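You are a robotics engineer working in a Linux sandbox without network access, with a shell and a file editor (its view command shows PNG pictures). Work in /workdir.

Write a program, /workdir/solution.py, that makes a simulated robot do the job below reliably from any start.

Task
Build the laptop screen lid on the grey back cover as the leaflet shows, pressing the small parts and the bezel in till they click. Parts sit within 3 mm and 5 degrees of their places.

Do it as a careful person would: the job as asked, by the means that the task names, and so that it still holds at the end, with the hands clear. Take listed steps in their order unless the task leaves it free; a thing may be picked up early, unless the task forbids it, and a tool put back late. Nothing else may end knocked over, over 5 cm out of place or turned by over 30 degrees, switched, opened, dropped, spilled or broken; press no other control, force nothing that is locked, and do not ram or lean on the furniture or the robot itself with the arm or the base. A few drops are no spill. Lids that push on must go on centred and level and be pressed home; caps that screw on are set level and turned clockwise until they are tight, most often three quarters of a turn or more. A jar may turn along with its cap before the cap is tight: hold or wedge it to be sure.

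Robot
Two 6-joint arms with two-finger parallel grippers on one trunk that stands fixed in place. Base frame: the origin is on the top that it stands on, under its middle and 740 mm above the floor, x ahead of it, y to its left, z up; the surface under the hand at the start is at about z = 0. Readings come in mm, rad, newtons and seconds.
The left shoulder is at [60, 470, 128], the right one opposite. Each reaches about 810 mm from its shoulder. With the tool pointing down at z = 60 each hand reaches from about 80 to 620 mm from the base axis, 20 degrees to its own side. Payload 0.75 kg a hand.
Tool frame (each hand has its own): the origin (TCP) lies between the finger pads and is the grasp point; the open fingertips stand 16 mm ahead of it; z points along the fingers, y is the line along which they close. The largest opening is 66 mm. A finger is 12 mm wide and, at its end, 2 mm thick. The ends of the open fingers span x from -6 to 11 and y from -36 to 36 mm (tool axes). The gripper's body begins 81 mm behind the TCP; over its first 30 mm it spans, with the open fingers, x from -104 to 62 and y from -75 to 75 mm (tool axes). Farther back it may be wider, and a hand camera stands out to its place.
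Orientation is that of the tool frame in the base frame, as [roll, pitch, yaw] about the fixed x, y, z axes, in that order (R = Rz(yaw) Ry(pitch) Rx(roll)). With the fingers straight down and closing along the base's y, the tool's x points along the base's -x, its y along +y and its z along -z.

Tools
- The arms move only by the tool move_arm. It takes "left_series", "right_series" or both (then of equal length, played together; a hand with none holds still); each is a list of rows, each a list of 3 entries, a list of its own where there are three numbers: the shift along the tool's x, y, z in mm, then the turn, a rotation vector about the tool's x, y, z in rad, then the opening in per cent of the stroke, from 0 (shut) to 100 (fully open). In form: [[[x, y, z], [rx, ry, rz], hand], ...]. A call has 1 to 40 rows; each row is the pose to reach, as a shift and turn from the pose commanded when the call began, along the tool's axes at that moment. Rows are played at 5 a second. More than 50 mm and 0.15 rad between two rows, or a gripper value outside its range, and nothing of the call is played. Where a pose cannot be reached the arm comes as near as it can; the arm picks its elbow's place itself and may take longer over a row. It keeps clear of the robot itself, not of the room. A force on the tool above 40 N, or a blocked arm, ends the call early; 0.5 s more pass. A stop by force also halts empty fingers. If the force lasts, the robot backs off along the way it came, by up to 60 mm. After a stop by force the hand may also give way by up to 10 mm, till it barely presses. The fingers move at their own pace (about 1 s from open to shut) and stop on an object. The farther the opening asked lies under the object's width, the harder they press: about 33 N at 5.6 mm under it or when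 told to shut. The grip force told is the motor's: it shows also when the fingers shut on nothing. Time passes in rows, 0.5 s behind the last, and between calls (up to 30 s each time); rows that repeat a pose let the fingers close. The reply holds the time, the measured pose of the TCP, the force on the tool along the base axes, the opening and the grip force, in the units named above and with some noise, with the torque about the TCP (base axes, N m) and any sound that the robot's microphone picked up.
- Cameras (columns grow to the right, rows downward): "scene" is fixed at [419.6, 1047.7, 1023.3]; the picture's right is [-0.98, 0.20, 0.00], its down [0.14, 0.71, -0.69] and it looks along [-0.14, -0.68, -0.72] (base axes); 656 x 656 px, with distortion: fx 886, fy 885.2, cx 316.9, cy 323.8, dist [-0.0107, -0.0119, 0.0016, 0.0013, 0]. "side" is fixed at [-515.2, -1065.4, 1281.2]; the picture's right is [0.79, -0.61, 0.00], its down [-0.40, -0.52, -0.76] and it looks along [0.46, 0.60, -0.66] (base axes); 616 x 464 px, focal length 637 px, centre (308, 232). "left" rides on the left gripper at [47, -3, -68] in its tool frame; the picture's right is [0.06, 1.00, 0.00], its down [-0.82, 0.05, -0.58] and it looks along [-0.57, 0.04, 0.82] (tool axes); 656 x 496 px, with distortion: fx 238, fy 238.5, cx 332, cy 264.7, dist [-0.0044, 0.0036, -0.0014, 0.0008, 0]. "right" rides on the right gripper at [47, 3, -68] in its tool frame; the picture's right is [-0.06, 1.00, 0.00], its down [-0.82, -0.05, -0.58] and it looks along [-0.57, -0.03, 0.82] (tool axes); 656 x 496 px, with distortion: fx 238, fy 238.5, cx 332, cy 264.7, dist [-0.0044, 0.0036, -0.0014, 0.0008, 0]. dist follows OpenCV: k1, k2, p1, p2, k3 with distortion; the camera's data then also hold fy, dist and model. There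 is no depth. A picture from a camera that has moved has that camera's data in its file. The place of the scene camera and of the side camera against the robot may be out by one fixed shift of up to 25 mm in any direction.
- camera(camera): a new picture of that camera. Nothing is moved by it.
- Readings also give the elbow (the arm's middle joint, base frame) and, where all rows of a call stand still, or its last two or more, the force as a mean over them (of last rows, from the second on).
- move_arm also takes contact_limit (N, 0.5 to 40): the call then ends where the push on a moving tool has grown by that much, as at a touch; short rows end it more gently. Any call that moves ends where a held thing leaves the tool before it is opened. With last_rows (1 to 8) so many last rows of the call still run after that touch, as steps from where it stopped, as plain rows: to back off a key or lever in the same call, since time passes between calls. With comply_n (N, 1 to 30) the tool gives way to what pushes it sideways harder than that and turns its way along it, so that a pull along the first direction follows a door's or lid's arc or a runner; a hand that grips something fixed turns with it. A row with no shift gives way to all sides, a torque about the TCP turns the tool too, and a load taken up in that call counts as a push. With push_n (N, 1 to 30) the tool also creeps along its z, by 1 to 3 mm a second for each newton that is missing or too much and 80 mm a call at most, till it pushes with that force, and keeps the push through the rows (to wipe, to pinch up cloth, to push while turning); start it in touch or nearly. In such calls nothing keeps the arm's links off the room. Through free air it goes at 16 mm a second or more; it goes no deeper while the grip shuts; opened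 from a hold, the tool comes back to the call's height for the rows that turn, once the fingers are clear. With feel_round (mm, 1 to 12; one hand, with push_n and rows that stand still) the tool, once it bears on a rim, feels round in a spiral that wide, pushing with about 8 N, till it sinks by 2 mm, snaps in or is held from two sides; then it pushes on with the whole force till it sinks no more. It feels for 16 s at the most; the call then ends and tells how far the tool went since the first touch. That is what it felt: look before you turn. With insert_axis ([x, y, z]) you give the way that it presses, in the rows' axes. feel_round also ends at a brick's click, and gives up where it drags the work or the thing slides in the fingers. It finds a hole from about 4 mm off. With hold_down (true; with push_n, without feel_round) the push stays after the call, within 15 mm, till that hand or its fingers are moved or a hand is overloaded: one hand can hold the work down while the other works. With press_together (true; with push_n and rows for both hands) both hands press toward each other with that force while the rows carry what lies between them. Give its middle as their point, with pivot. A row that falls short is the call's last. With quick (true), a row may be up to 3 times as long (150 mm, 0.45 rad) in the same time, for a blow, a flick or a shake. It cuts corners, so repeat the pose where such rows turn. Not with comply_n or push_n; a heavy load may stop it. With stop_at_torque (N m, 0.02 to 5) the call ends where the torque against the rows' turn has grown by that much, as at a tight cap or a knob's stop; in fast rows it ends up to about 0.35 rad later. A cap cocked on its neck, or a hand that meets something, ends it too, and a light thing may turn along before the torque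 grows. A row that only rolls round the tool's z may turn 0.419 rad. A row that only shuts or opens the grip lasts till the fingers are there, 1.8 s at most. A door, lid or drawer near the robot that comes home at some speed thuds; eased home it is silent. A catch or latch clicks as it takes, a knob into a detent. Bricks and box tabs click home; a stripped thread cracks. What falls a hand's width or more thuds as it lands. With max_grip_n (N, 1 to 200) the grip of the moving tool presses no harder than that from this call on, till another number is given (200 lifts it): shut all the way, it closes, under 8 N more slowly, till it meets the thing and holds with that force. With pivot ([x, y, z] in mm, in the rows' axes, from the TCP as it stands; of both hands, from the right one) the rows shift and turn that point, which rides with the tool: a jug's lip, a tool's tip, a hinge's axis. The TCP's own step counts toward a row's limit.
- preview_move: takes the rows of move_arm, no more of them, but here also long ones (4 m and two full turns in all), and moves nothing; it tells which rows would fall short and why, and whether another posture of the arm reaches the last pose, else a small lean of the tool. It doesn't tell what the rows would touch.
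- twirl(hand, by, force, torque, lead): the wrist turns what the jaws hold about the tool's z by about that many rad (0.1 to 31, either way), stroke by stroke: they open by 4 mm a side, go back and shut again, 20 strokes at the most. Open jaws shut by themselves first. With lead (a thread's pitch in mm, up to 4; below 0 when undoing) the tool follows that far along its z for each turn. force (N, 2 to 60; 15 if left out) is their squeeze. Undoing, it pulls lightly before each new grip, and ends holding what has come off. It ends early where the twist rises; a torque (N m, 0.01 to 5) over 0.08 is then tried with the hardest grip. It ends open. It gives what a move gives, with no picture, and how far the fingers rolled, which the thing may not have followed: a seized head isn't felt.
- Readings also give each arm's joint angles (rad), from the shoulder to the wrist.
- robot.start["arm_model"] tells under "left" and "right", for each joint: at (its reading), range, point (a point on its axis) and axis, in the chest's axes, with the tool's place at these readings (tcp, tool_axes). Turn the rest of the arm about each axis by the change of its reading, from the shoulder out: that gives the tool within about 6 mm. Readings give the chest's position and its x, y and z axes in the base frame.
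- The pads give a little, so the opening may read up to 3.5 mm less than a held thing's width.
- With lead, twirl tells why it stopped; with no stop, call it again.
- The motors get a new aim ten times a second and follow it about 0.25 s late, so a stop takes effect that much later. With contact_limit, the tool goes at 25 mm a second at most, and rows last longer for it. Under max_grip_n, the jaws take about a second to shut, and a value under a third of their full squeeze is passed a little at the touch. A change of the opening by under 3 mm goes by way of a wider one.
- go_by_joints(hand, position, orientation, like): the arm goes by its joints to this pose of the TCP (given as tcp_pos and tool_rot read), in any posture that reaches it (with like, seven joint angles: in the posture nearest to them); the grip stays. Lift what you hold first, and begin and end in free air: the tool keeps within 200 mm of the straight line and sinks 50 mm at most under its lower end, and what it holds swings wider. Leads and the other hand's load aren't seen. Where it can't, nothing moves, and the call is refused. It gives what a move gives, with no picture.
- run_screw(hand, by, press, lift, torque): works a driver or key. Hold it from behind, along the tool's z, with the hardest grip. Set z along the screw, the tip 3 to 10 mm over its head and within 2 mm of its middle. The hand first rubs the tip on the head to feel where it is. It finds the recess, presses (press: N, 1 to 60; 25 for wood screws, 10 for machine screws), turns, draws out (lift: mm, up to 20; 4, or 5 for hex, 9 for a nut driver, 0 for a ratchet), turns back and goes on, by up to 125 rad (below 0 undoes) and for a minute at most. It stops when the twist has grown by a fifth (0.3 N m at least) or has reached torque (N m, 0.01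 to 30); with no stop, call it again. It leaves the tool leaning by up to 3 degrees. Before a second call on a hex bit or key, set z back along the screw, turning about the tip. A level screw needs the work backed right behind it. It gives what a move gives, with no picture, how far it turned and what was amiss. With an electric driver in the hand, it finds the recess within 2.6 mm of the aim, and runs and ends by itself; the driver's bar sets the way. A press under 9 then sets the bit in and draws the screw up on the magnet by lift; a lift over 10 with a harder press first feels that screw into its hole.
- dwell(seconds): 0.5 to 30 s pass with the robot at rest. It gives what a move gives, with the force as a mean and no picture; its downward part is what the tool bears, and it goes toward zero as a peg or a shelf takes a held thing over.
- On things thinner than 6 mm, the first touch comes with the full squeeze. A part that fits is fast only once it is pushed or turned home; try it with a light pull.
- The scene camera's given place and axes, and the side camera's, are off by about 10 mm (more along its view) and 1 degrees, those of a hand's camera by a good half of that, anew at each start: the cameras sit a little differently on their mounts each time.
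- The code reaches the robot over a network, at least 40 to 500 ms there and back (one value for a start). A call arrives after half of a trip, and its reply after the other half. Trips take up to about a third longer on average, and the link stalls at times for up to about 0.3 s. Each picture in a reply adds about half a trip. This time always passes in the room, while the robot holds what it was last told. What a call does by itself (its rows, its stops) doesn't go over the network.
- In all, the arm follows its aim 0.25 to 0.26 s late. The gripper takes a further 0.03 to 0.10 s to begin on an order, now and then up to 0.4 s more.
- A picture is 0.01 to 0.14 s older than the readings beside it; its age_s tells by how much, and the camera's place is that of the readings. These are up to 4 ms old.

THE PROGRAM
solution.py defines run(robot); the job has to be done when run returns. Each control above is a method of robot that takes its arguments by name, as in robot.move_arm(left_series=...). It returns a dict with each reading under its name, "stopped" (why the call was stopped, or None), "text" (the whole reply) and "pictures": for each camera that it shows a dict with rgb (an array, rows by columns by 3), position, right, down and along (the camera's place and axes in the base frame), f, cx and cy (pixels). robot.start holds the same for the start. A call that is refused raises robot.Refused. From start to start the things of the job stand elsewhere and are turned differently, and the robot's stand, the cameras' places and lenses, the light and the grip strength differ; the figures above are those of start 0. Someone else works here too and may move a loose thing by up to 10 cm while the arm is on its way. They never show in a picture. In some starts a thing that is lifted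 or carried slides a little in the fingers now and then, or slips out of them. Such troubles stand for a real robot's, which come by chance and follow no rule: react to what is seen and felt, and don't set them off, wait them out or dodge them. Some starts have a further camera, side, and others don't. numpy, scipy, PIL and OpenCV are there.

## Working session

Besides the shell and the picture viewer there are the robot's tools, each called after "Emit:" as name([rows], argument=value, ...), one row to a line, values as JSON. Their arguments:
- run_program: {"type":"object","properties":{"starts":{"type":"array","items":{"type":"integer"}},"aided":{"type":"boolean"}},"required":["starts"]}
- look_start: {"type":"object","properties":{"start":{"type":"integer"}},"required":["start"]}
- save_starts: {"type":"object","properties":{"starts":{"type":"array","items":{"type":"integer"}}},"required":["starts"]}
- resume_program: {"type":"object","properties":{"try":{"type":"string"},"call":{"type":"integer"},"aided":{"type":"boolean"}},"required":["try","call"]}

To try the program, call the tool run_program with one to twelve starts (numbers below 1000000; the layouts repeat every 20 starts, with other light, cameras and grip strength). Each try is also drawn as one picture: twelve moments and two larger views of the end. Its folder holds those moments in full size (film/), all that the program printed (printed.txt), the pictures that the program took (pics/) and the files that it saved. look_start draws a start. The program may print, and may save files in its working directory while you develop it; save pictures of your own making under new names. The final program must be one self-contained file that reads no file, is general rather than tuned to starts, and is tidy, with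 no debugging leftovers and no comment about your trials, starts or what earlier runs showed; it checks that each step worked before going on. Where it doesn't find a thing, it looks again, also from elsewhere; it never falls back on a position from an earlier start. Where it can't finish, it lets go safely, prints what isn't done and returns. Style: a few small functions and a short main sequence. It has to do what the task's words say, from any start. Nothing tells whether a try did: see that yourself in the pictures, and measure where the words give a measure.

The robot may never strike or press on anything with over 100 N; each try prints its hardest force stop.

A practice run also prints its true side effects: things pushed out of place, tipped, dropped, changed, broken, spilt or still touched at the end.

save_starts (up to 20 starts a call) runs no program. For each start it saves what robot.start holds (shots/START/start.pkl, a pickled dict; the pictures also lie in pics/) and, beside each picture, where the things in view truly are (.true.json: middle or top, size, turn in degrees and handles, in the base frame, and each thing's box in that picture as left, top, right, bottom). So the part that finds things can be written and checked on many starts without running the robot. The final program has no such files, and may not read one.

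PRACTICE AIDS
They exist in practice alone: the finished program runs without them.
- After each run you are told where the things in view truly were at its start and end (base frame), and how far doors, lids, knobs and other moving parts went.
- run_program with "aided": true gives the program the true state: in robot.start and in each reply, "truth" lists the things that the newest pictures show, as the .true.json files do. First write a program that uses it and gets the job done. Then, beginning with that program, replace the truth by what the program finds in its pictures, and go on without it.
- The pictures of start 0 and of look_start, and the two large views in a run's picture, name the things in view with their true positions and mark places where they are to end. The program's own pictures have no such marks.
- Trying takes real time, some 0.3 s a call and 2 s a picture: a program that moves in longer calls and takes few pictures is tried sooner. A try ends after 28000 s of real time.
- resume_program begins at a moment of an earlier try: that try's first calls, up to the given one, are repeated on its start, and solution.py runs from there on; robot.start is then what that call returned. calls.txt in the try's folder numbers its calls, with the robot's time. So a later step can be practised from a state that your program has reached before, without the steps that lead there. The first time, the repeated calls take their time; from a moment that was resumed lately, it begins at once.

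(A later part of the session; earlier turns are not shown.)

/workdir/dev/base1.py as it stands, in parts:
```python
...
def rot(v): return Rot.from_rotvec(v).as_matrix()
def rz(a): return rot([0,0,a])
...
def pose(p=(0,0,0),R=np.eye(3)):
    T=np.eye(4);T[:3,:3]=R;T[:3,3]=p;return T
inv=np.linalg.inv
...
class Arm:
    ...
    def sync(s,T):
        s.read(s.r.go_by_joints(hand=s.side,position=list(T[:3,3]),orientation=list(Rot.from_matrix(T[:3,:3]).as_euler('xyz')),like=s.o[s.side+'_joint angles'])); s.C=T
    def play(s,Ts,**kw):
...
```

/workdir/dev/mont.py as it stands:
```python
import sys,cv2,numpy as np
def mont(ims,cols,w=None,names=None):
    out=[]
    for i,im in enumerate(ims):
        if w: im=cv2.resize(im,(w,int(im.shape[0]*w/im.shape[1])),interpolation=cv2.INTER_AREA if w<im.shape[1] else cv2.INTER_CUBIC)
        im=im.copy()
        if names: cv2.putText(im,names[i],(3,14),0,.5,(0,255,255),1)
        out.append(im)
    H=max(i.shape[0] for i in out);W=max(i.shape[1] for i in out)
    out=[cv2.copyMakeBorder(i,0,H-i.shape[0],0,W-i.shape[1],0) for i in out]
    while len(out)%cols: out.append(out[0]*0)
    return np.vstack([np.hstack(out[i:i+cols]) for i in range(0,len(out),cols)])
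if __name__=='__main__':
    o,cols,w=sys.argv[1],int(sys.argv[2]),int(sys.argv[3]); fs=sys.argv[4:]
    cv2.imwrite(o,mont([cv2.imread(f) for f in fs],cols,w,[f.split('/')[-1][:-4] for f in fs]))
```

Emit:
run_program(starts=[5], aided=true)

```text
start 5: the program ran to its end; ended at 282 s after 277 calls; force stops 0; side effects: none; picture: runs/006_start5/film.png
truly, at the start (base frame, mm): new display panel middle [360.0, 388.0, 22.0], turned 171.0 degrees; left lid hinge middle [468.0, 51.0, 5.0], turned -180.0 degrees; hinge cap middle [134.0, 17.0, 4.0], turned 146.0 degrees; copper aerial middle [192.0, 222.0, 3.0], turned -72.0 degrees; white wire clip middle [170.0, -171.0, 3.0], turned 33.0 degrees; right lid hinge middle [523.0, -368.0, 5.0], turned -97.0 degrees; hinge cap middle [233.0, -249.0, 4.0], turned 41.0 degrees; copper aerial middle [182.0, -270.0, 3.0], turned 77.0 degrees; white wire clip middle [351.0, -264.0, 3.0], turned 142.0 degrees; green webcam board middle [263.0, 179.0, 3.0], turned -43.0 degrees; pink microphone middle [335.0, -365.0, 3.0], turned -87.0 degrees; gold lid catch middle [460.0, -194.0, 3.0], turned 77.0 degrees; new black bezel middle [328.0, -415.0, 17.0], turned 0.0 degrees; red bumper middle [86.0, -17.0, 4.0], turned -33.0 degrees; red bumper middle [419.0, -274.0, 4.0], turned 73.0 degrees; grey back cover middle [313.0, -50.0, 11.0], turned -90.0 degrees
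truly, at the end (base frame, mm): new display panel middle [360.0, 388.0, 22.0], turned 171.0 degrees; left lid hinge middle [468.0, 51.0, 5.0], turned -180.0 degrees; hinge cap middle [134.0, 17.0, 4.0], turned 146.0 degrees; copper aerial middle [192.0, 222.0, 3.0], turned -72.0 degrees; white wire clip middle [170.0, -171.0, 3.0], turned 33.0 degrees; right lid hinge middle [523.0, -368.0, 5.0], turned -97.0 degrees; hinge cap middle [233.0, -249.0, 4.0], turned 41.0 degrees; copper aerial middle [182.0, -270.0, 3.0], turned 77.0 degrees; white wire clip middle [351.0, -264.0, 3.0], turned 142.0 degrees; green webcam board middle [263.0, 179.0, 3.0], turned -43.0 degrees; pink microphone middle [335.0, -365.0, 3.0], turned -87.0 degrees; gold lid catch middle [460.0, -194.0, 3.0], turned 77.0 degrees; new black bezel middle [328.0, -415.0, 17.0], turned 0.0 degrees; red bumper middle [86.0, -17.0, 4.0], turned -33.0 degrees; red bumper middle [419.0, -274.0, 4.0], turned 73.0 degrees; grey back cover middle [313.0, -50.0, 11.0], turned -90.0 degrees
4.6 25.2 30.8 35.3 35.  35.3 35.1 39.  38.8 38.8]
others std [0.9 2.6 9.9 1.9 2.6 1.7]
j4
[-4.4 -7.  -6.8 -6.6 -8.4 -1.1 -2.7 -3.7  6.2  6.8  7.5  8.   6.7  6.6  6.7  6.7  7.   7.  12.5 12.8 13.2 13.2 13.1 13.2 13.3 13.2 19.7 19.6 19.4 19.4 17.4 16.9 19.5 19.2 19. ]
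others std [0.7 0.9 1.3 1.1 8.8 0.8]
x0
[[ -2.6  -2.3  -2.3  -1.6  -1.5  -1.4  -1.3  -0.9  -0.4   0.6   1.    1.1   1.2   2.2   2.3   2.8   3.5   4.    4.2   5.1   5.3   5.7   6.9   7.1   8.2   8.7   9.2   9.7  10.2  10.3  11.7  12.2  12.4  12.7  12.8]
 [ -0.2  -0.4  -0.4  -0.7  -0.7  -0.7  -0.6  -1.2  -1.6  -1.9  -1.4  -1.4  -1.3  -1.1  -1.   -0.6  -1.1  -1.4  -1.3  -1.6  -1.5  -0.7  -1.1  -1.   -2.   -2.2  -1.7  -1.5  -1.   -1.2  -1.3  -0.8  -0.5  -0.6  -0.5]
 [-12.9 -12.8 -12.8 -12.5 -12.4 -12.3 -12.2 -11.8 -11.6 -11.4 -10.8 -10.7 -10.7  -9.7  -9.7 -10.8 -11.4 -11.1 -11.1 -10.6 -10.6 -10.6 -10.7 -10.7 -10.6 -10.3 -10.5 -10.8 -11.1 -10.6 -10.1 -10.3 -10.3 -10.5 -10.4]]
x1
[[ -0.5  -0.7  -1.1  -1.1  -1.1  -1.6  -1.3  -1.3  -2.   -1.9  -1.7  -1.7  -1.7  -2.2  -2.2  -2.   -1.9  -1.9  -1.9  -1.8  -1.7  -2.1  -2.   -1.6  -1.5  -1.9  -2.1  -1.8  -1.4  -1.3  -1.3  -1.2  -0.9  -0.8  -0.8]
 [ -2.1  -1.9  -1.8  -1.7  -1.6  -1.5  -0.7  -0.6   1.    1.1   1.2   2.6   2.7   3.6   3.7   4.4   4.5   4.6   4.8   4.9   5.2   6.5   6.7   7.4   7.6   8.4   9.2  10.1  10.9  11.   11.2  11.3  12.6  13.8  13.9]
 [-17.2 -17.1 -16.8 -16.7 -16.5 -16.3 -15.3 -15.1 -13.9 -13.8 -13.5 -12.7 -12.6 -12.  -11.8 -11.  -11.  -10.9 -10.8 -10.8 -10.9 -11.  -10.9 -10.1 -10.  -10.3 -10.8 -10.2 -10.1 -10.1 -10.  -10.  -10.2 -10.4 -10.3]]
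x2
[[ -3.4  -3.5  -3.5  -3.3  -3.7  -3.5  -3.9  -4.   -4.   -3.9  -4.2  -4.   -3.9  -3.9  -4.2  -4.2  -4.2  -4.1  -4.2  -4.1  -4.2  -4.   -3.8  -3.5  -3.4  -3.4  -3.3  -3.5  -3.3  -3.7  -3.6  -3.7  -3.7  -3.8  -3.8]
 [  0.1  -0.1  -0.2  -1.   -1.5  -1.6  -1.8  -2.   -2.   -2.1  -2.5  -2.6  -2.5  -2.4  -2.9  -2.9  -2.8  -2.8  -3.   -2.8  -2.7  -2.6  -2.6  -2.5  -2.4  -2.1  -2.1  -2.3  -2.2  -2.8  -2.7  -2.6  -2.7  -2.6  -2.6]
 [-18.2 -17.  -16.8 -16.7 -16.4 -16.1 -14.7 -14.4 -14.2 -14.  -13.6 -13.3 -13.  -12.8 -12.5 -12.1 -11.7 -11.4 -10.5 -10.2  -9.4  -9.1  -8.6  -6.8  -6.5  -6.3  -6.   -5.8  -5.4  -5.3  -5.   -4.7  -4.4  -4.1  -3.8]]
repeat
[[-1.4 -2.2 -1.1 -0.5  0.  -1.4 -2.9 -0.9]
 [ 0.1 -0.8  0.6  1.3  1.8 -0.3 -2.   0.2]
 [-8.5 -3.6 -5.6 -4.2 -6.8 -5.9 -7.4 -6.3]]
[[-4.4 -4.1 -2.7 -2.7 -2.  -4.9 -5.3 -3.8]
 [-3.3 -2.9 -1.6 -1.5 -0.6 -4.1 -4.5 -2.6]
 [ 9.9 10.4  9.1  8.5 10.1 10.7  8.8  7.8]]
```

```bash
cd /workdir; cat runs/006*/printed.txt
```

```text
still
[[-2.6 -2.6 -2.7 -2.7 -2.5 -2.5 -2.5 -2.8]
 [ 0.3  0.2  0.  -0.1 -0.2 -0.3 -0.4 -0.8]
 [-4.  -4.4 -4.6 -4.8 -4.8 -4.9 -5.1 -5.6]]
j0
[ 2.4  2.9  3.3  3.4  3.4  3.6  4.   7.4  7.4  9.3  9.3 11.3 11.3 13.1 13.4 13.8 14.1 16.1 16.3 20.3 22.8 23.  23.1 24.9 25.1 25.9 26.  28.2 28.2 30.6 30.6 31.6 31.8 33.7 34.1]
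others std [10.4  1.2  1.4  1.4  1.9  1.6]
j1
[11.1 11.1 10.8 10.5 10.7 10.9 12.6 12.8 13.2 14.9 20.1 20.4 20.6 22.3 22.8 23.  24.2 27.7 28.1 28.3 29.  29.4 29.2 31.8 37.2 37.2 36.7 37.3 41.6 41.8 42.7 44.1 46.  47.2 47.1]
others std [ 1.2 12.1  3.8  1.4  2.5  1.5]
j2
[ 8.6  8.2  8.5  8.3  8.4  8.2 10.3 13.  13.2 14.1 16.  15.2 15.5 16.3 16.5 16.8 23.7 24.9 25.3 25.1 25.5 25.2 25.3 25.2 23.9 24.6 25.2 30.8 35.3 35.  35.3 35.1 39.  38.8 38.8]
others std [0.9 2.6 9.9 1.9 2.6 1.7]
j4
[-4.4 -7.  -6.8 -6.6 -8.4 -1.1 -2.7 -3.7  6.2  6.8  7.5  8.   6.7  6.6  6.7  6.7  7.   7.  12.5 12.8 13.2 13.2 13.1 13.2 13.3 13.2 19.7 19.6 19.4 19.4 17.4 16.9 19.5 19.2 19. ]
others std [0.7 0.9 1.3 1.1 8.8 0.8]
x0
[[ -2.6  -2.3  -2.3  -1.6  -1.5  -1.4  -1.3  -0.9  -0.4   0.6   1.    1.1   1.2   2.2   2.3   2.8   3.5   4.    4.2   5.1   5.3   5.7   6.9   7.1   8.2   8.7   9.2   9.7  10.2  10.3  11.7  12.2  12.4  12.7  12.8]
 [ -0.2  -0.4  -0.4  -0.7  -0.7  -0.7  -0.6  -1.2  -1.6  -1.9  -1.4  -1.4  -1.3  -1.1  -1.   -0.6  -1.1  -1.4  -1.3  -1.6  -1.5  -0.7  -1.1  -1.   -2.   -2.2  -1.7  -1.5  -1.   -1.2  -1.3  -0.8  -0.5  -0.6  -0.5]
 [-12.9 -12.8 -12.8 -12.5 -12.4 -12.3 -12.2 -11.8 -11.6 -11.4 -10.8 -10.7 -10.7  -9.7  -9.7 -10.8 -11.4 -11.1 -11.1 -10.6 -10.6 -10.6 -10.7 -10.7 -10.6 -10.3 -10.5 -10.8 -11.1 -10.6 -10.1 -10.3 -10.3 -10.5 -10.4]]
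x1
[[ -0.5  -0.7  -1.1  -1.1  -1.1  -1.6  -1.3  -1.3  -2.   -1.9  -1.7  -1.7  -1.7  -2.2  -2.2  -2.   -1.9  -1.9  -1.9  -1.8  -1.7  -2.1  -2.   -1.6  -1.5  -1.9  -2.1  -1.8  -1.4  -1.3  -1.3  -1.2  -0.9  -0.8  -0.8]
 [ -2.1  -1.9  -1.8  -1.7  -1.6  -1.5  -0.7  -0.6   1.    1.1   1.2   2.6   2.7   3.6   3.7   4.4   4.5   4.6   4.8   4.9   5.2   6.5   6.7   7.4   7.6   8.4   9.2  10.1  10.9  11.   11.2  11.3  12.6  13.8  13.9]
 [-17.2 -17.1 -16.8 -16.7 -16.5 -16.3 -15.3 -15.1 -13.9 -13.8 -13.5 -12.7 -12.6 -12.  -11.8 -11.  -11.  -10.9 -10.8 -10.8 -10.9 -11.  -10.9 -10.1 -10.  -10.3 -10.8 -10.2 -10.1 -10.1 -10.  -10.  -10.2 -10.4 -10.3]]
x2
[[ -3.4  -3.5  -3.5  -3.3  -3.7  -3.5  -3.9  -4.   -4.   -3.9  -4.2  -4.   -3.9  -3.9  -4.2  -4.2  -4.2  -4.1  -4.2  -4.1  -4.2  -4.   -3.8  -3.5  -3.4  -3.4  -3.3  -3.5  -3.3  -3.7  -3.6  -3.7  -3.7  -3.8  -3.8]
 [  0.1  -0.1  -0.2  -1.   -1.5  -1.6  -1.8  -2.   -2.   -2.1  -2.5  -2.6  -2.5  -2.4  -2.9  -2.9  -2.8  -2.8  -3.   -2.8  -2.7  -2.6  -2.6  -2.5  -2.4  -2.1  -2.1  -2.3  -2.2  -2.8  -2.7  -2.6  -2.7  -2.6  -2.6]
 [-18.2 -17.  -16.8 -16.7 -16.4 -16.1 -14.7 -14.4 -14.2 -14.  -13.6 -13.3 -13.  -12.8 -12.5 -12.1 -11.7 -11.4 -10.5 -10.2  -9.4  -9.1  -8.6  -6.8  -6.5  -6.3  -6.   -5.8  -5.4  -5.3  -5.   -4.7  -4.4  -4.1  -3.8]]
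repeat
[[-1.4 -2.2 -1.1 -0.5  0.  -1.4 -2.9 -0.9]
 [ 0.1 -0.8  0.6  1.3  1.8 -0.3 -2.   0.2]
 [-8.5 -3.6 -5.6 -4.2 -6.8 -5.9 -7.4 -6.3]]
[[-4.4 -4.1 -2.7 -2.7 -2.  -4.9 -5.3 -3.8]
 [-3.3 -2.9 -1.6 -1.5 -0.6 -4.1 -4.5 -2.6]
 [ 9.9 10.4  9.1  8.5 10.1 10.7  8.8  7.8]]
```

```bash
cd /workdir
cat > dev/vis0.py <<'E'
import sys; sys.path.insert(0,'dev')
from base1 import *
from mont import mont
from scipy.ndimage import map_coordinates
K=np.array([[238,0,332],[0,238.5,264.7],[0,0,1]]);DIST=np.array([-0.0044,0.0036,-0.0014,0.0008,0])
def load(run,tags=None):
    out=[]
    import glob
    for e in pickle.load(open(glob.glob(f'runs/{run}*/log.pkl')[0],'rb')):
        if e['kind']=='pic' and (tags is None or any(e['tag'].startswith(t) for t in tags)):
            p=e['pic']; e['img']=cv2.imdecode(p.pop('png'),1)
            e['cam']=pose(p['position'],Rot.from_matrix(np.array([p['right'],p['down'],p['along']]).T).as_matrix()); out.append(e)
    return out
def proj(cam,P):
    c=(np.asarray(P,float)-cam[:3,3])@cam[:3,:3]; z=np.maximum(c[...,2],1e-3)
    x=np.clip(c[...,0]/z,-3,3);y=np.clip(c[...,1]/z,-3,3);r=x*x+y*y;k=1+DIST[0]*r+DIST[1]*r*r
    return np.stack([238*(x*k+2*DIST[2]*x*y+DIST[3]*(r+2*x*x))+332,238.5*(y*k+DIST[2]*(r+2*y*y)+2*DIST[3]*x*y)+264.7],-1)
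def rays(cam,uv):
    n=cv2.undistortPoints(np.asarray(uv,float).reshape(-1,1,2),K,DIST)[:,0]
    return np.c_[n,np.ones(len(n))]@cam[:3,:3].T
def hit(cam,uv,z):
    d=rays(cam,uv); return cam[:3,3]+d*((z-cam[2,3])/d[:,2])[:,None]
def rect(img,cam,x0,x1,y0,y1,z,s):
    "top view: up=+x, left=+y"
    X,Y=np.meshgrid(np.arange(x1,x0,-1/s),np.arange(y1,y0,-1/s),indexing='ij')
    uv=proj(cam,np.stack([X,Y,X*0+z],-1)).astype('f4')
    return cv2.remap(img,uv[...,0],uv[...,1],cv2.INTER_CUBIC)
def grid(im,x0,x1,y0,y1,s,step=20):
    im=im.copy()
    for x in range(int(np.ceil(x0/step)*step),int(x1),step):
        r=int(round((x1-x)*s)); cv2.putText(im,str(x),(0,r+4),0,.4,(255,255,0),1)
        for y in range(int(np.ceil(y0/step)*step),int(y1),step):
            c=int(round((y1-y)*s)); cv2.circle(im,(c,r),1,(0,255,0),-1); cv2.putText(im,str(y),(c-10,10),0,.4,(255,255,0),1)
    return im
def wr(n,im): cv2.imwrite(f'view/{n}.png',np.ascontiguousarray(im[:,:,::-1]))
E
python3 - <<'E'
import sys; sys.path.insert(0,'dev')
from vis0 import *
P=load('005',['cover'])
ims=[]
for e in P:
    cam=pose([-313,50,0])@e['cam']; ims.append(rect(e['img'],cam,-140,140,-180,180,8,.45))
wr('a',mont(ims,10,None,[str(i) for i in range(60)]))
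E
```

```text
(no output)
```

View /workdir/view/a.png

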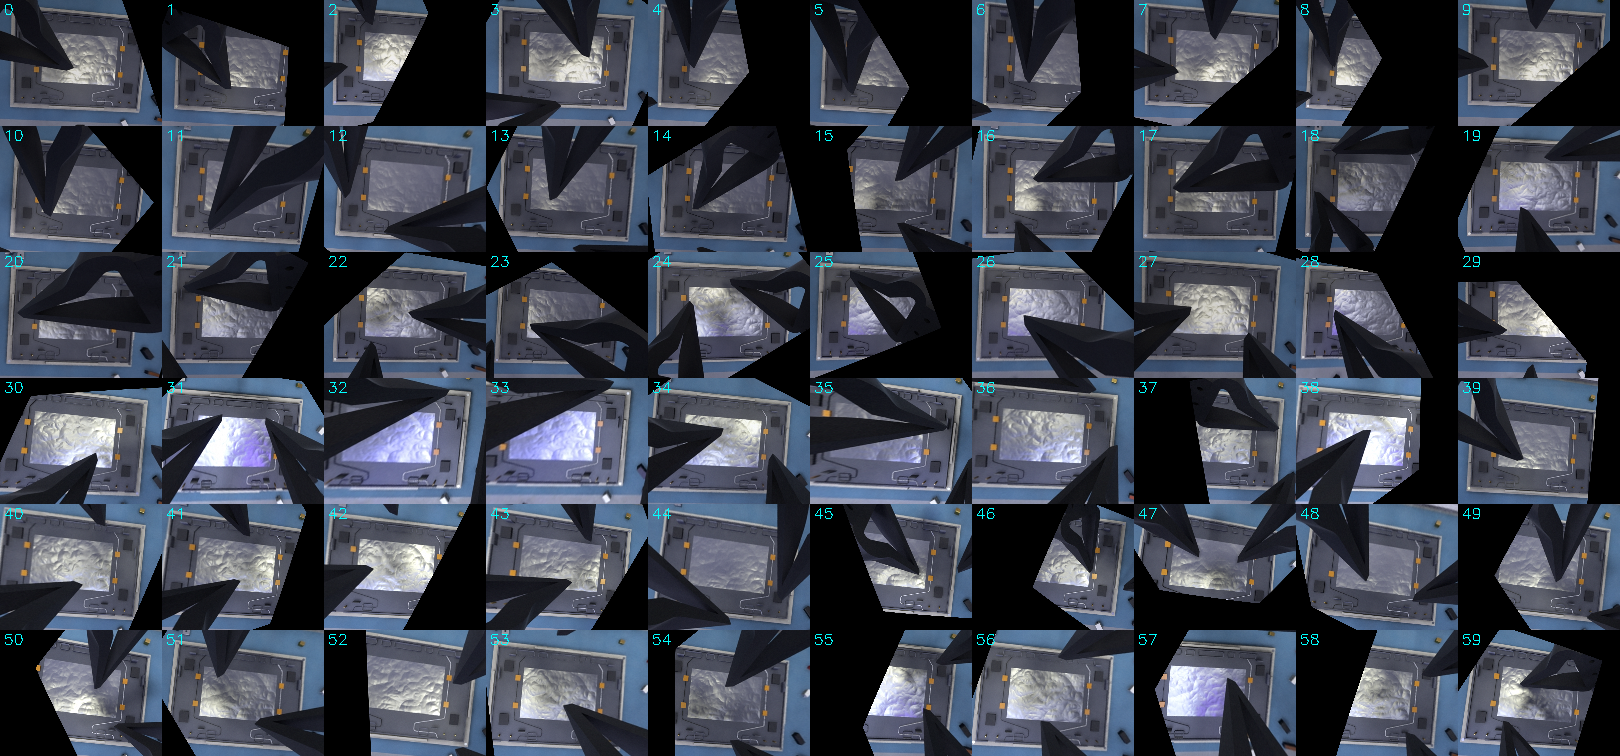

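```bash
cd /workdir; python3 - <<'E'
import sys; sys.path.insert(0,'dev')
from vis0 import *
P=load('005',['cover'])
e=P[36];cam=pose([-313,50,0])@e['cam']
cam=pose([0,0,0],rz(.045))@cam
b=(-140,140,-180,180)
wr('a',grid(rect(e['img'],cam,*b,8,4),*b,4))
E
```

```text
(no output)
```

View /workdir/view/a.png

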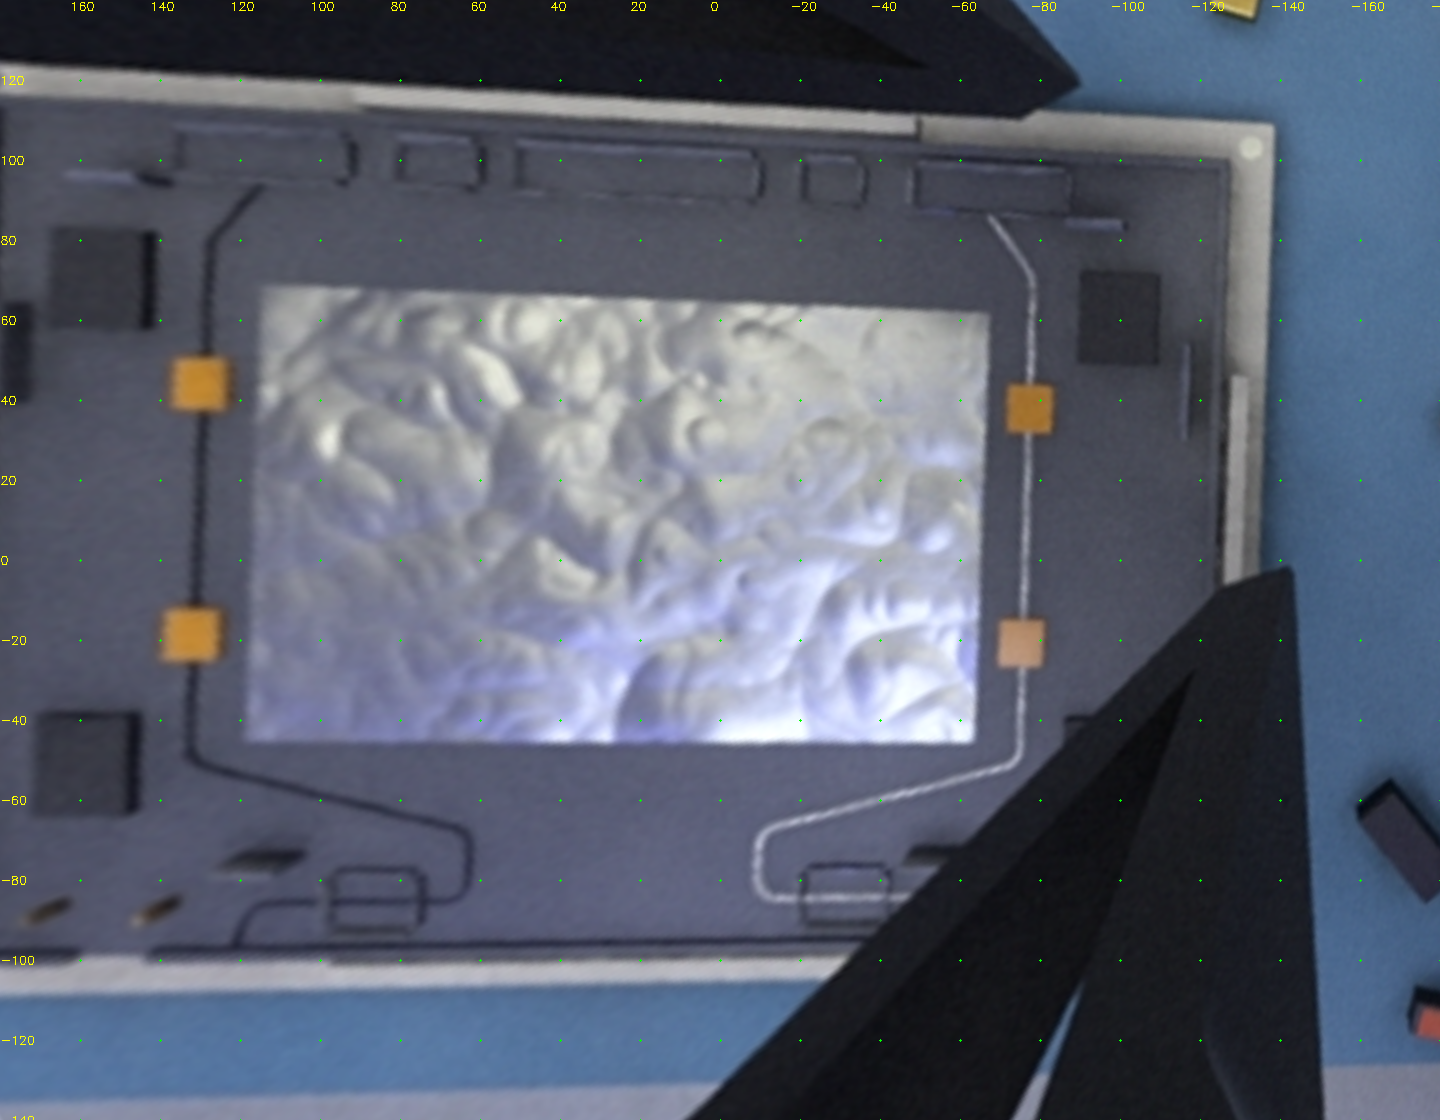

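```bash
cd /workdir; cat > dev/edge0.py <<'E'
from vis0 import *
def fmask(side,width):
    m=np.full((496,656),255,np.uint8); sl=.057 if side=='left' else -.057; c=328 if side=='left' else 331
    for sg in(-1,1):
        h=width/2
        pts=[(h*2.45-7,220),(h*2.45+8,218),(h*5.2+105,277),(h*5.2+180,277),(h*5.2+225,340),(h*5.2+225,400),(h*5.2+360,520),(h*4.3+5,520),(h*2.45-9,250)]
        pts=np.array([(c+sg*u-sl*(v-227),v+sl*sg*u*(1 if v<260 else .3)) for u,v in pts])
        cv2.fillPoly(m,[pts.round().astype('i4')],0)
    m[:3]=0;m[-3:]=0;m[:,:3]=0;m[:,-3:]=0
    return m>0
GREY=np.ones(3)/np.sqrt(3);WARM=np.array([1,0,-1])/np.sqrt(2);RED=np.array([1,0,0.])
def box_edges(x0,x1,y0,y1,z0,z1,eye,pol,bottom=True):
    "silhouette edges, inside on the left seen from above"
    out=[];c=[(x0,y0),(x1,y0),(x1,y1),(x0,y1)]
    for a,b in zip(c,c[1:]+c[:1]):
        n=np.array([b[1]-a[1],a[0]-b[0]]);front=n@(eye[:2]-a)>0
        if front and not bottom: continue
        z=z0 if front else z1
        out.append(([*a,z],[*b,z],pol))
    return out
def sample(segs,counts=None,step=3):
    if counts is None: counts=[max(2,int(np.linalg.norm(np.subtract(b,a))/step)) for a,b,_ in segs]
    P=[];D=[];W=[]
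    for (a,b,pol),n in zip(segs,counts):
        a=np.array(a,float);b=np.array(b,float);L=np.linalg.norm(b-a);d=(b-a)/L;t=np.linspace(1.5,L-1.5,n)
        P.append(a+t[:,None]*d);D.append(np.tile(d,(n,1)));W.append(np.tile(pol,(n,1)))
    return np.vstack(P),np.vstack(D),np.vstack(W),counts
def find(img,mask,cam,P,D,W,r):
    uv=proj(cam,P);t=proj(cam,P+D*.1)-uv;t/=np.linalg.norm(t,axis=1,keepdims=True)+1e-9
    n=np.c_[t[:,1],-t[:,0]]
    s=np.arange(-r-1.5,r+1.6,.5)
    q=(uv[:,None]+s[None,:,None]*n[:,None]).astype('f4')
    pr=np.einsum('nsc,nc->ns',cv2.remap(img,q[...,0],q[...,1],cv2.INTER_LINEAR),W)
    okm=cv2.remap(mask.astype('u1'),q[...,0],q[...,1],cv2.INTER_NEAREST).all(1)&(((P-cam[:3,3])@cam[:3,2])>20)
    g=pr[:,4:]-pr[:,:-4];ss=s[2:-2]
    pk=(g[:,1:-1]>=g[:,2:])&(g[:,1:-1]>g[:,:-2])
    sc=np.where(pk,np.sqrt(np.maximum(g[:,1:-1],0)),0)*np.exp(-.5*(ss[1:-1]/r)**2)
    k=sc.argmax(1)+1;i=np.arange(len(k));a,b,c=g[i,k-1],g[i,k],g[i,k+1]
    off=ss[k]+.25*(a-c)/np.minimum(a-2*b+c,-1e-6)
    good=okm&(sc.max(1)>0)&(b>8)
    return uv+np.clip(off,-r-1,r+1)[:,None]*n,n,good,okm
def delta(x): return pose(x[:3],rot(x[3:]))
def jac(cam,P,n):
    u0=proj(cam,P);J=[]
    for k in range(6):
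        x=np.zeros(6);x[k]=1e-4; J.append(((proj(cam@delta(x),P)-u0)*n).sum(1)/1e-4)
    return np.array(J).T
def fit(img,mask,cam,model,radii=(16,12,8,5,3,2)):
    for r in radii:
        P,D,W,_=sample(model(cam[:3,3]));q,n,g,vis=find(img,mask,cam,P,D,W,r);P,q,n=P[g],q[g],n[g]
        for it in range(5):
            e=((q-proj(cam,P))*n).sum(1);w=1/(1+(e/(r/4))**2)**2;J=jac(cam,P,n)
            cam=cam@delta(np.linalg.solve(J.T@(J*w[:,None])+np.diag([.01]*3+[300]*3)*r,J.T@(w*e)))
    return cam,(abs(e)<.7).sum()/vis.sum(),np.median(abs(e))
E
cat > dev/ba.py <<'E'
from edge0 import *
par=dict(nx0=-114.5,nx1=114.5,ny=157,nz=6,fx0=-45,fx1=65,fy=90,fz=8.2,t0=-26,t1=-14,t2=34,t3=46,ty0=96,ty1=108,tz=9.5,p0=-64,p1=-40,p2=54,p3=78,py0=115,py1=137,pz=10,pzb=8,rz=15)
def model(eye,p=None):
    p=p or par
    S=box_edges(p['nx0'],p['nx1'],-p['ny'],p['ny'],0,p['nz'],eye,WARM)
    S+=box_edges(p['fx0'],p['fx1'],-p['fy'],p['fy'],p['fz'],p['fz'],eye,GREY)
    for sg in(-1,1):
        for a,b in(('t0','t1'),('t2','t3')): S+=box_edges(p[a],p[b],*sorted([sg*p['ty0'],sg*p['ty1']]),p['tz'],p['tz'],eye,RED)
        for a,b in(('p0','p1'),('p2','p3')): S+=box_edges(p[a],p[b],*sorted([sg*p['py0'],sg*p['py1']]),p['pzb'],p['pz'],eye,-GREY)
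    S+=box_edges(-102.5,102.5,-145,145,6,p['rz'],eye,-GREY)
    return S
if __name__=='__main__':
    E=load('005',['cover','j']);rng=np.random.default_rng(0)
    for i,e in enumerate(E):
        e['f']=cv2.GaussianBlur(e['img'].astype('f4'),(0,0),.7);e['m']=fmask(e['side'],66);c0=pose([-313,50,0])@e['cam']
        best=(0,0)
        for k in range(40):
            c=c0@delta(np.r_[0,0,0,rng.normal(0,.05*(k>0),3)]) if i<=60 or k else c0@inv(pose([-313,50,0])@E[i-1]['cam'])@E[i-1]['true']
            r=fit(e['f'],e['m'],c,model)
            if r[1]>best[1]: best=r
            if best[1]>.6: break
        e['true']=best[0];e['q']=best[1]
        if i>=60: del e['f']
    print(np.array([e['q'] for e in E[:62]]))
    keys=list(par)
    for it in range(8):
        H=np.eye(len(keys))*.01;b=np.zeros(len(keys))
        for e in E[:60]:
            cam,e['q'],e['r']=fit(e['f'],e['m'],e['true'],model,(4,2));e['true']=cam;eye=cam[:3,3]
            P,D,W,cn=sample(model(eye));q,n,g,_=find(e['f'],e['m'],cam,P,D,W,4 if it<3 else 2);q,n=q[g],n[g];u0=proj(cam,P[g])
            r=((q-u0)*n).sum(1);w=1/(1+(r/(1.5 if it<3 else .5))**2)**2;J=jac(cam,P[g],n)
            G=np.array([((proj(cam,sample(model(eye,{**par,k:par[k]+1e-5}),cn)[0][g])-u0)*n).sum(1)/1e-5 for k in keys]).T
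            G=G-J@np.linalg.solve(J.T@(J*w[:,None]),J.T@(G*w[:,None]));H+=G.T@(G*w[:,None]);b+=G.T@(w*r)
        for k,d in zip(keys,np.linalg.solve(H,b)): par[k]+=d
    print({k:round(float(v),2) for k,v in par.items()})
    for e in E[60:]: e['true'],e['q'],e['r']=fit(cv2.GaussianBlur(e['img'].astype('f4'),(0,0),.7),e['m'],e['true'],model,(4,2,2))
    print(np.array([e['q'] for e in E[:62]]),np.median([e['r'] for e in E]))
    pickle.dump([{k:v for k,v in e.items() if k not in('f','m')} for e in E],open('dev/ba5.pkl','wb'))
E
time PYTHONPATH=dev python3 dev/ba.py
```

```text
Traceback (most recent call last):
  File "/workdir/dev/ba.py", line 1, in <module>
    from edge0 import *
  File "/workdir/dev/edge0.py", line 1, in <module>
    from vis0 import *
  File "/workdir/dev/vis0.py", line 2, in <module>
    from base1 import *
  File "/workdir/dev/base1.py", line 1, in <module>
    import numpy as np, pickle, cv2
ModuleNotFoundError: No module named 'cv2'

real	0m0.318s
user	0m0.225s
sys	0m0.008s
```

```bash
cd /workdir; echo $PYTHONPATH; time python3 dev/ba.py
```

```text
[0.44 0.61 0.5  0.36 0.59 0.7  0.47 0.44 0.62 0.43 0.51 0.46 0.54 0.38 0.45 0.48 0.45 0.49 0.61 0.37 0.5  0.49 0.38 0.49 0.51 0.54 0.4  0.42 0.49 0.58 0.28 0.3  0.43 0.47 0.42 0.42 0.32 0.62 0.46
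 0.48 0.37 0.39 0.49 0.39 0.54 0.47 0.46 0.43 0.44 0.4  0.41 0.43 0.61 0.39 0.44 0.41 0.34 0.35 0.45 0.39 0.34 0.34]
{'nx0': -113.42, 'nx1': 113.81, 'ny': 156.3, 'nz': 6.27, 'fx0': -46.81, 'fx1': 64.52, 'fy': 89.26, 'fz': 7.14, 't0': -26.36, 't1': -13.83, 't2': 34.73, 't3': 46.88, 'ty0': 95.22, 'ty1': 106.65, 'tz': 8.29, 'p0': -64.8, 'p1': -39.3, 'p2': 52.59, 'p3': 77.45, 'py0': 112.86, 'py1': 135.94, 'pz': 8.29, 'pzb': 7.35, 'rz': 13.03}
[0.51 0.69 0.48 0.45 0.56 0.71 0.55 0.53 0.59 0.54 0.52 0.54 0.58 0.47 0.41 0.54 0.58 0.45 0.64 0.42 0.57 0.5  0.41 0.43 0.48 0.54 0.38 0.4  0.47 0.59 0.37 0.3  0.47 0.49 0.51 0.4  0.31 0.54 0.43
 0.56 0.42 0.44 0.59 0.52 0.61 0.46 0.47 0.39 0.54 0.42 0.4  0.53 0.68 0.43 0.57 0.38 0.4  0.35 0.47 0.4  0.41 0.36] 0.36130122772938356
real	8m58.939s
user	6m52.311s
sys	0m1.770s
```

```bash
cd /workdir; cat > dev/t.py <<'E'
from ba import *
par.update({'nx0': -113.42, 'nx1': 113.81, 'ny': 156.3, 'nz': 6.27, 'fx0': -46.81, 'fx1': 64.52, 'fy': 89.26, 'fz': 7.14, 't0': -26.36, 't1': -13.83, 't2': 34.73, 't3': 46.88, 'ty0': 95.22, 'ty1': 106.65, 'tz': 8.29, 'p0': -64.8, 'p1': -39.3, 'p2': 52.59, 'p3': 77.45, 'py0': 112.86, 'py1': 135.94, 'pz': 8.29, 'pzb': 7.35, 'rz': 13.03})
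E=pickle.load(open('dev/ba5.pkl','rb'));ims=[]
for i in (36,13):
    e=E[i];cam=e['true'];f=cv2.GaussianBlur(e['img'].astype('f4'),(0,0),.7);m=fmask(e['side'],66)
    P,D,W,cn=sample(model(cam[:3,3]));q,n,g,_=find(f,m,cam,P,D,W,3);u=proj(cam,P)
    im=e['img'].copy();im[~m]//=2;im=cv2.resize(im,None,fx=2,fy=2,interpolation=cv2.INTER_CUBIC)
    for a,b in zip(u[g],q[g]): 
        cv2.line(im,tuple((a*2+.5).round().astype(int)),tuple((a*2+.5+(b-a)*12).round().astype(int)),(255,0,0),1);cv2.circle(im,tuple((a*2+.5).round().astype(int)),1,(0,255,0),-1)
    ims.append(im[:800])
wr('a',np.vstack(ims))
E
python3 dev/t.py
```

```text
(no output)
```

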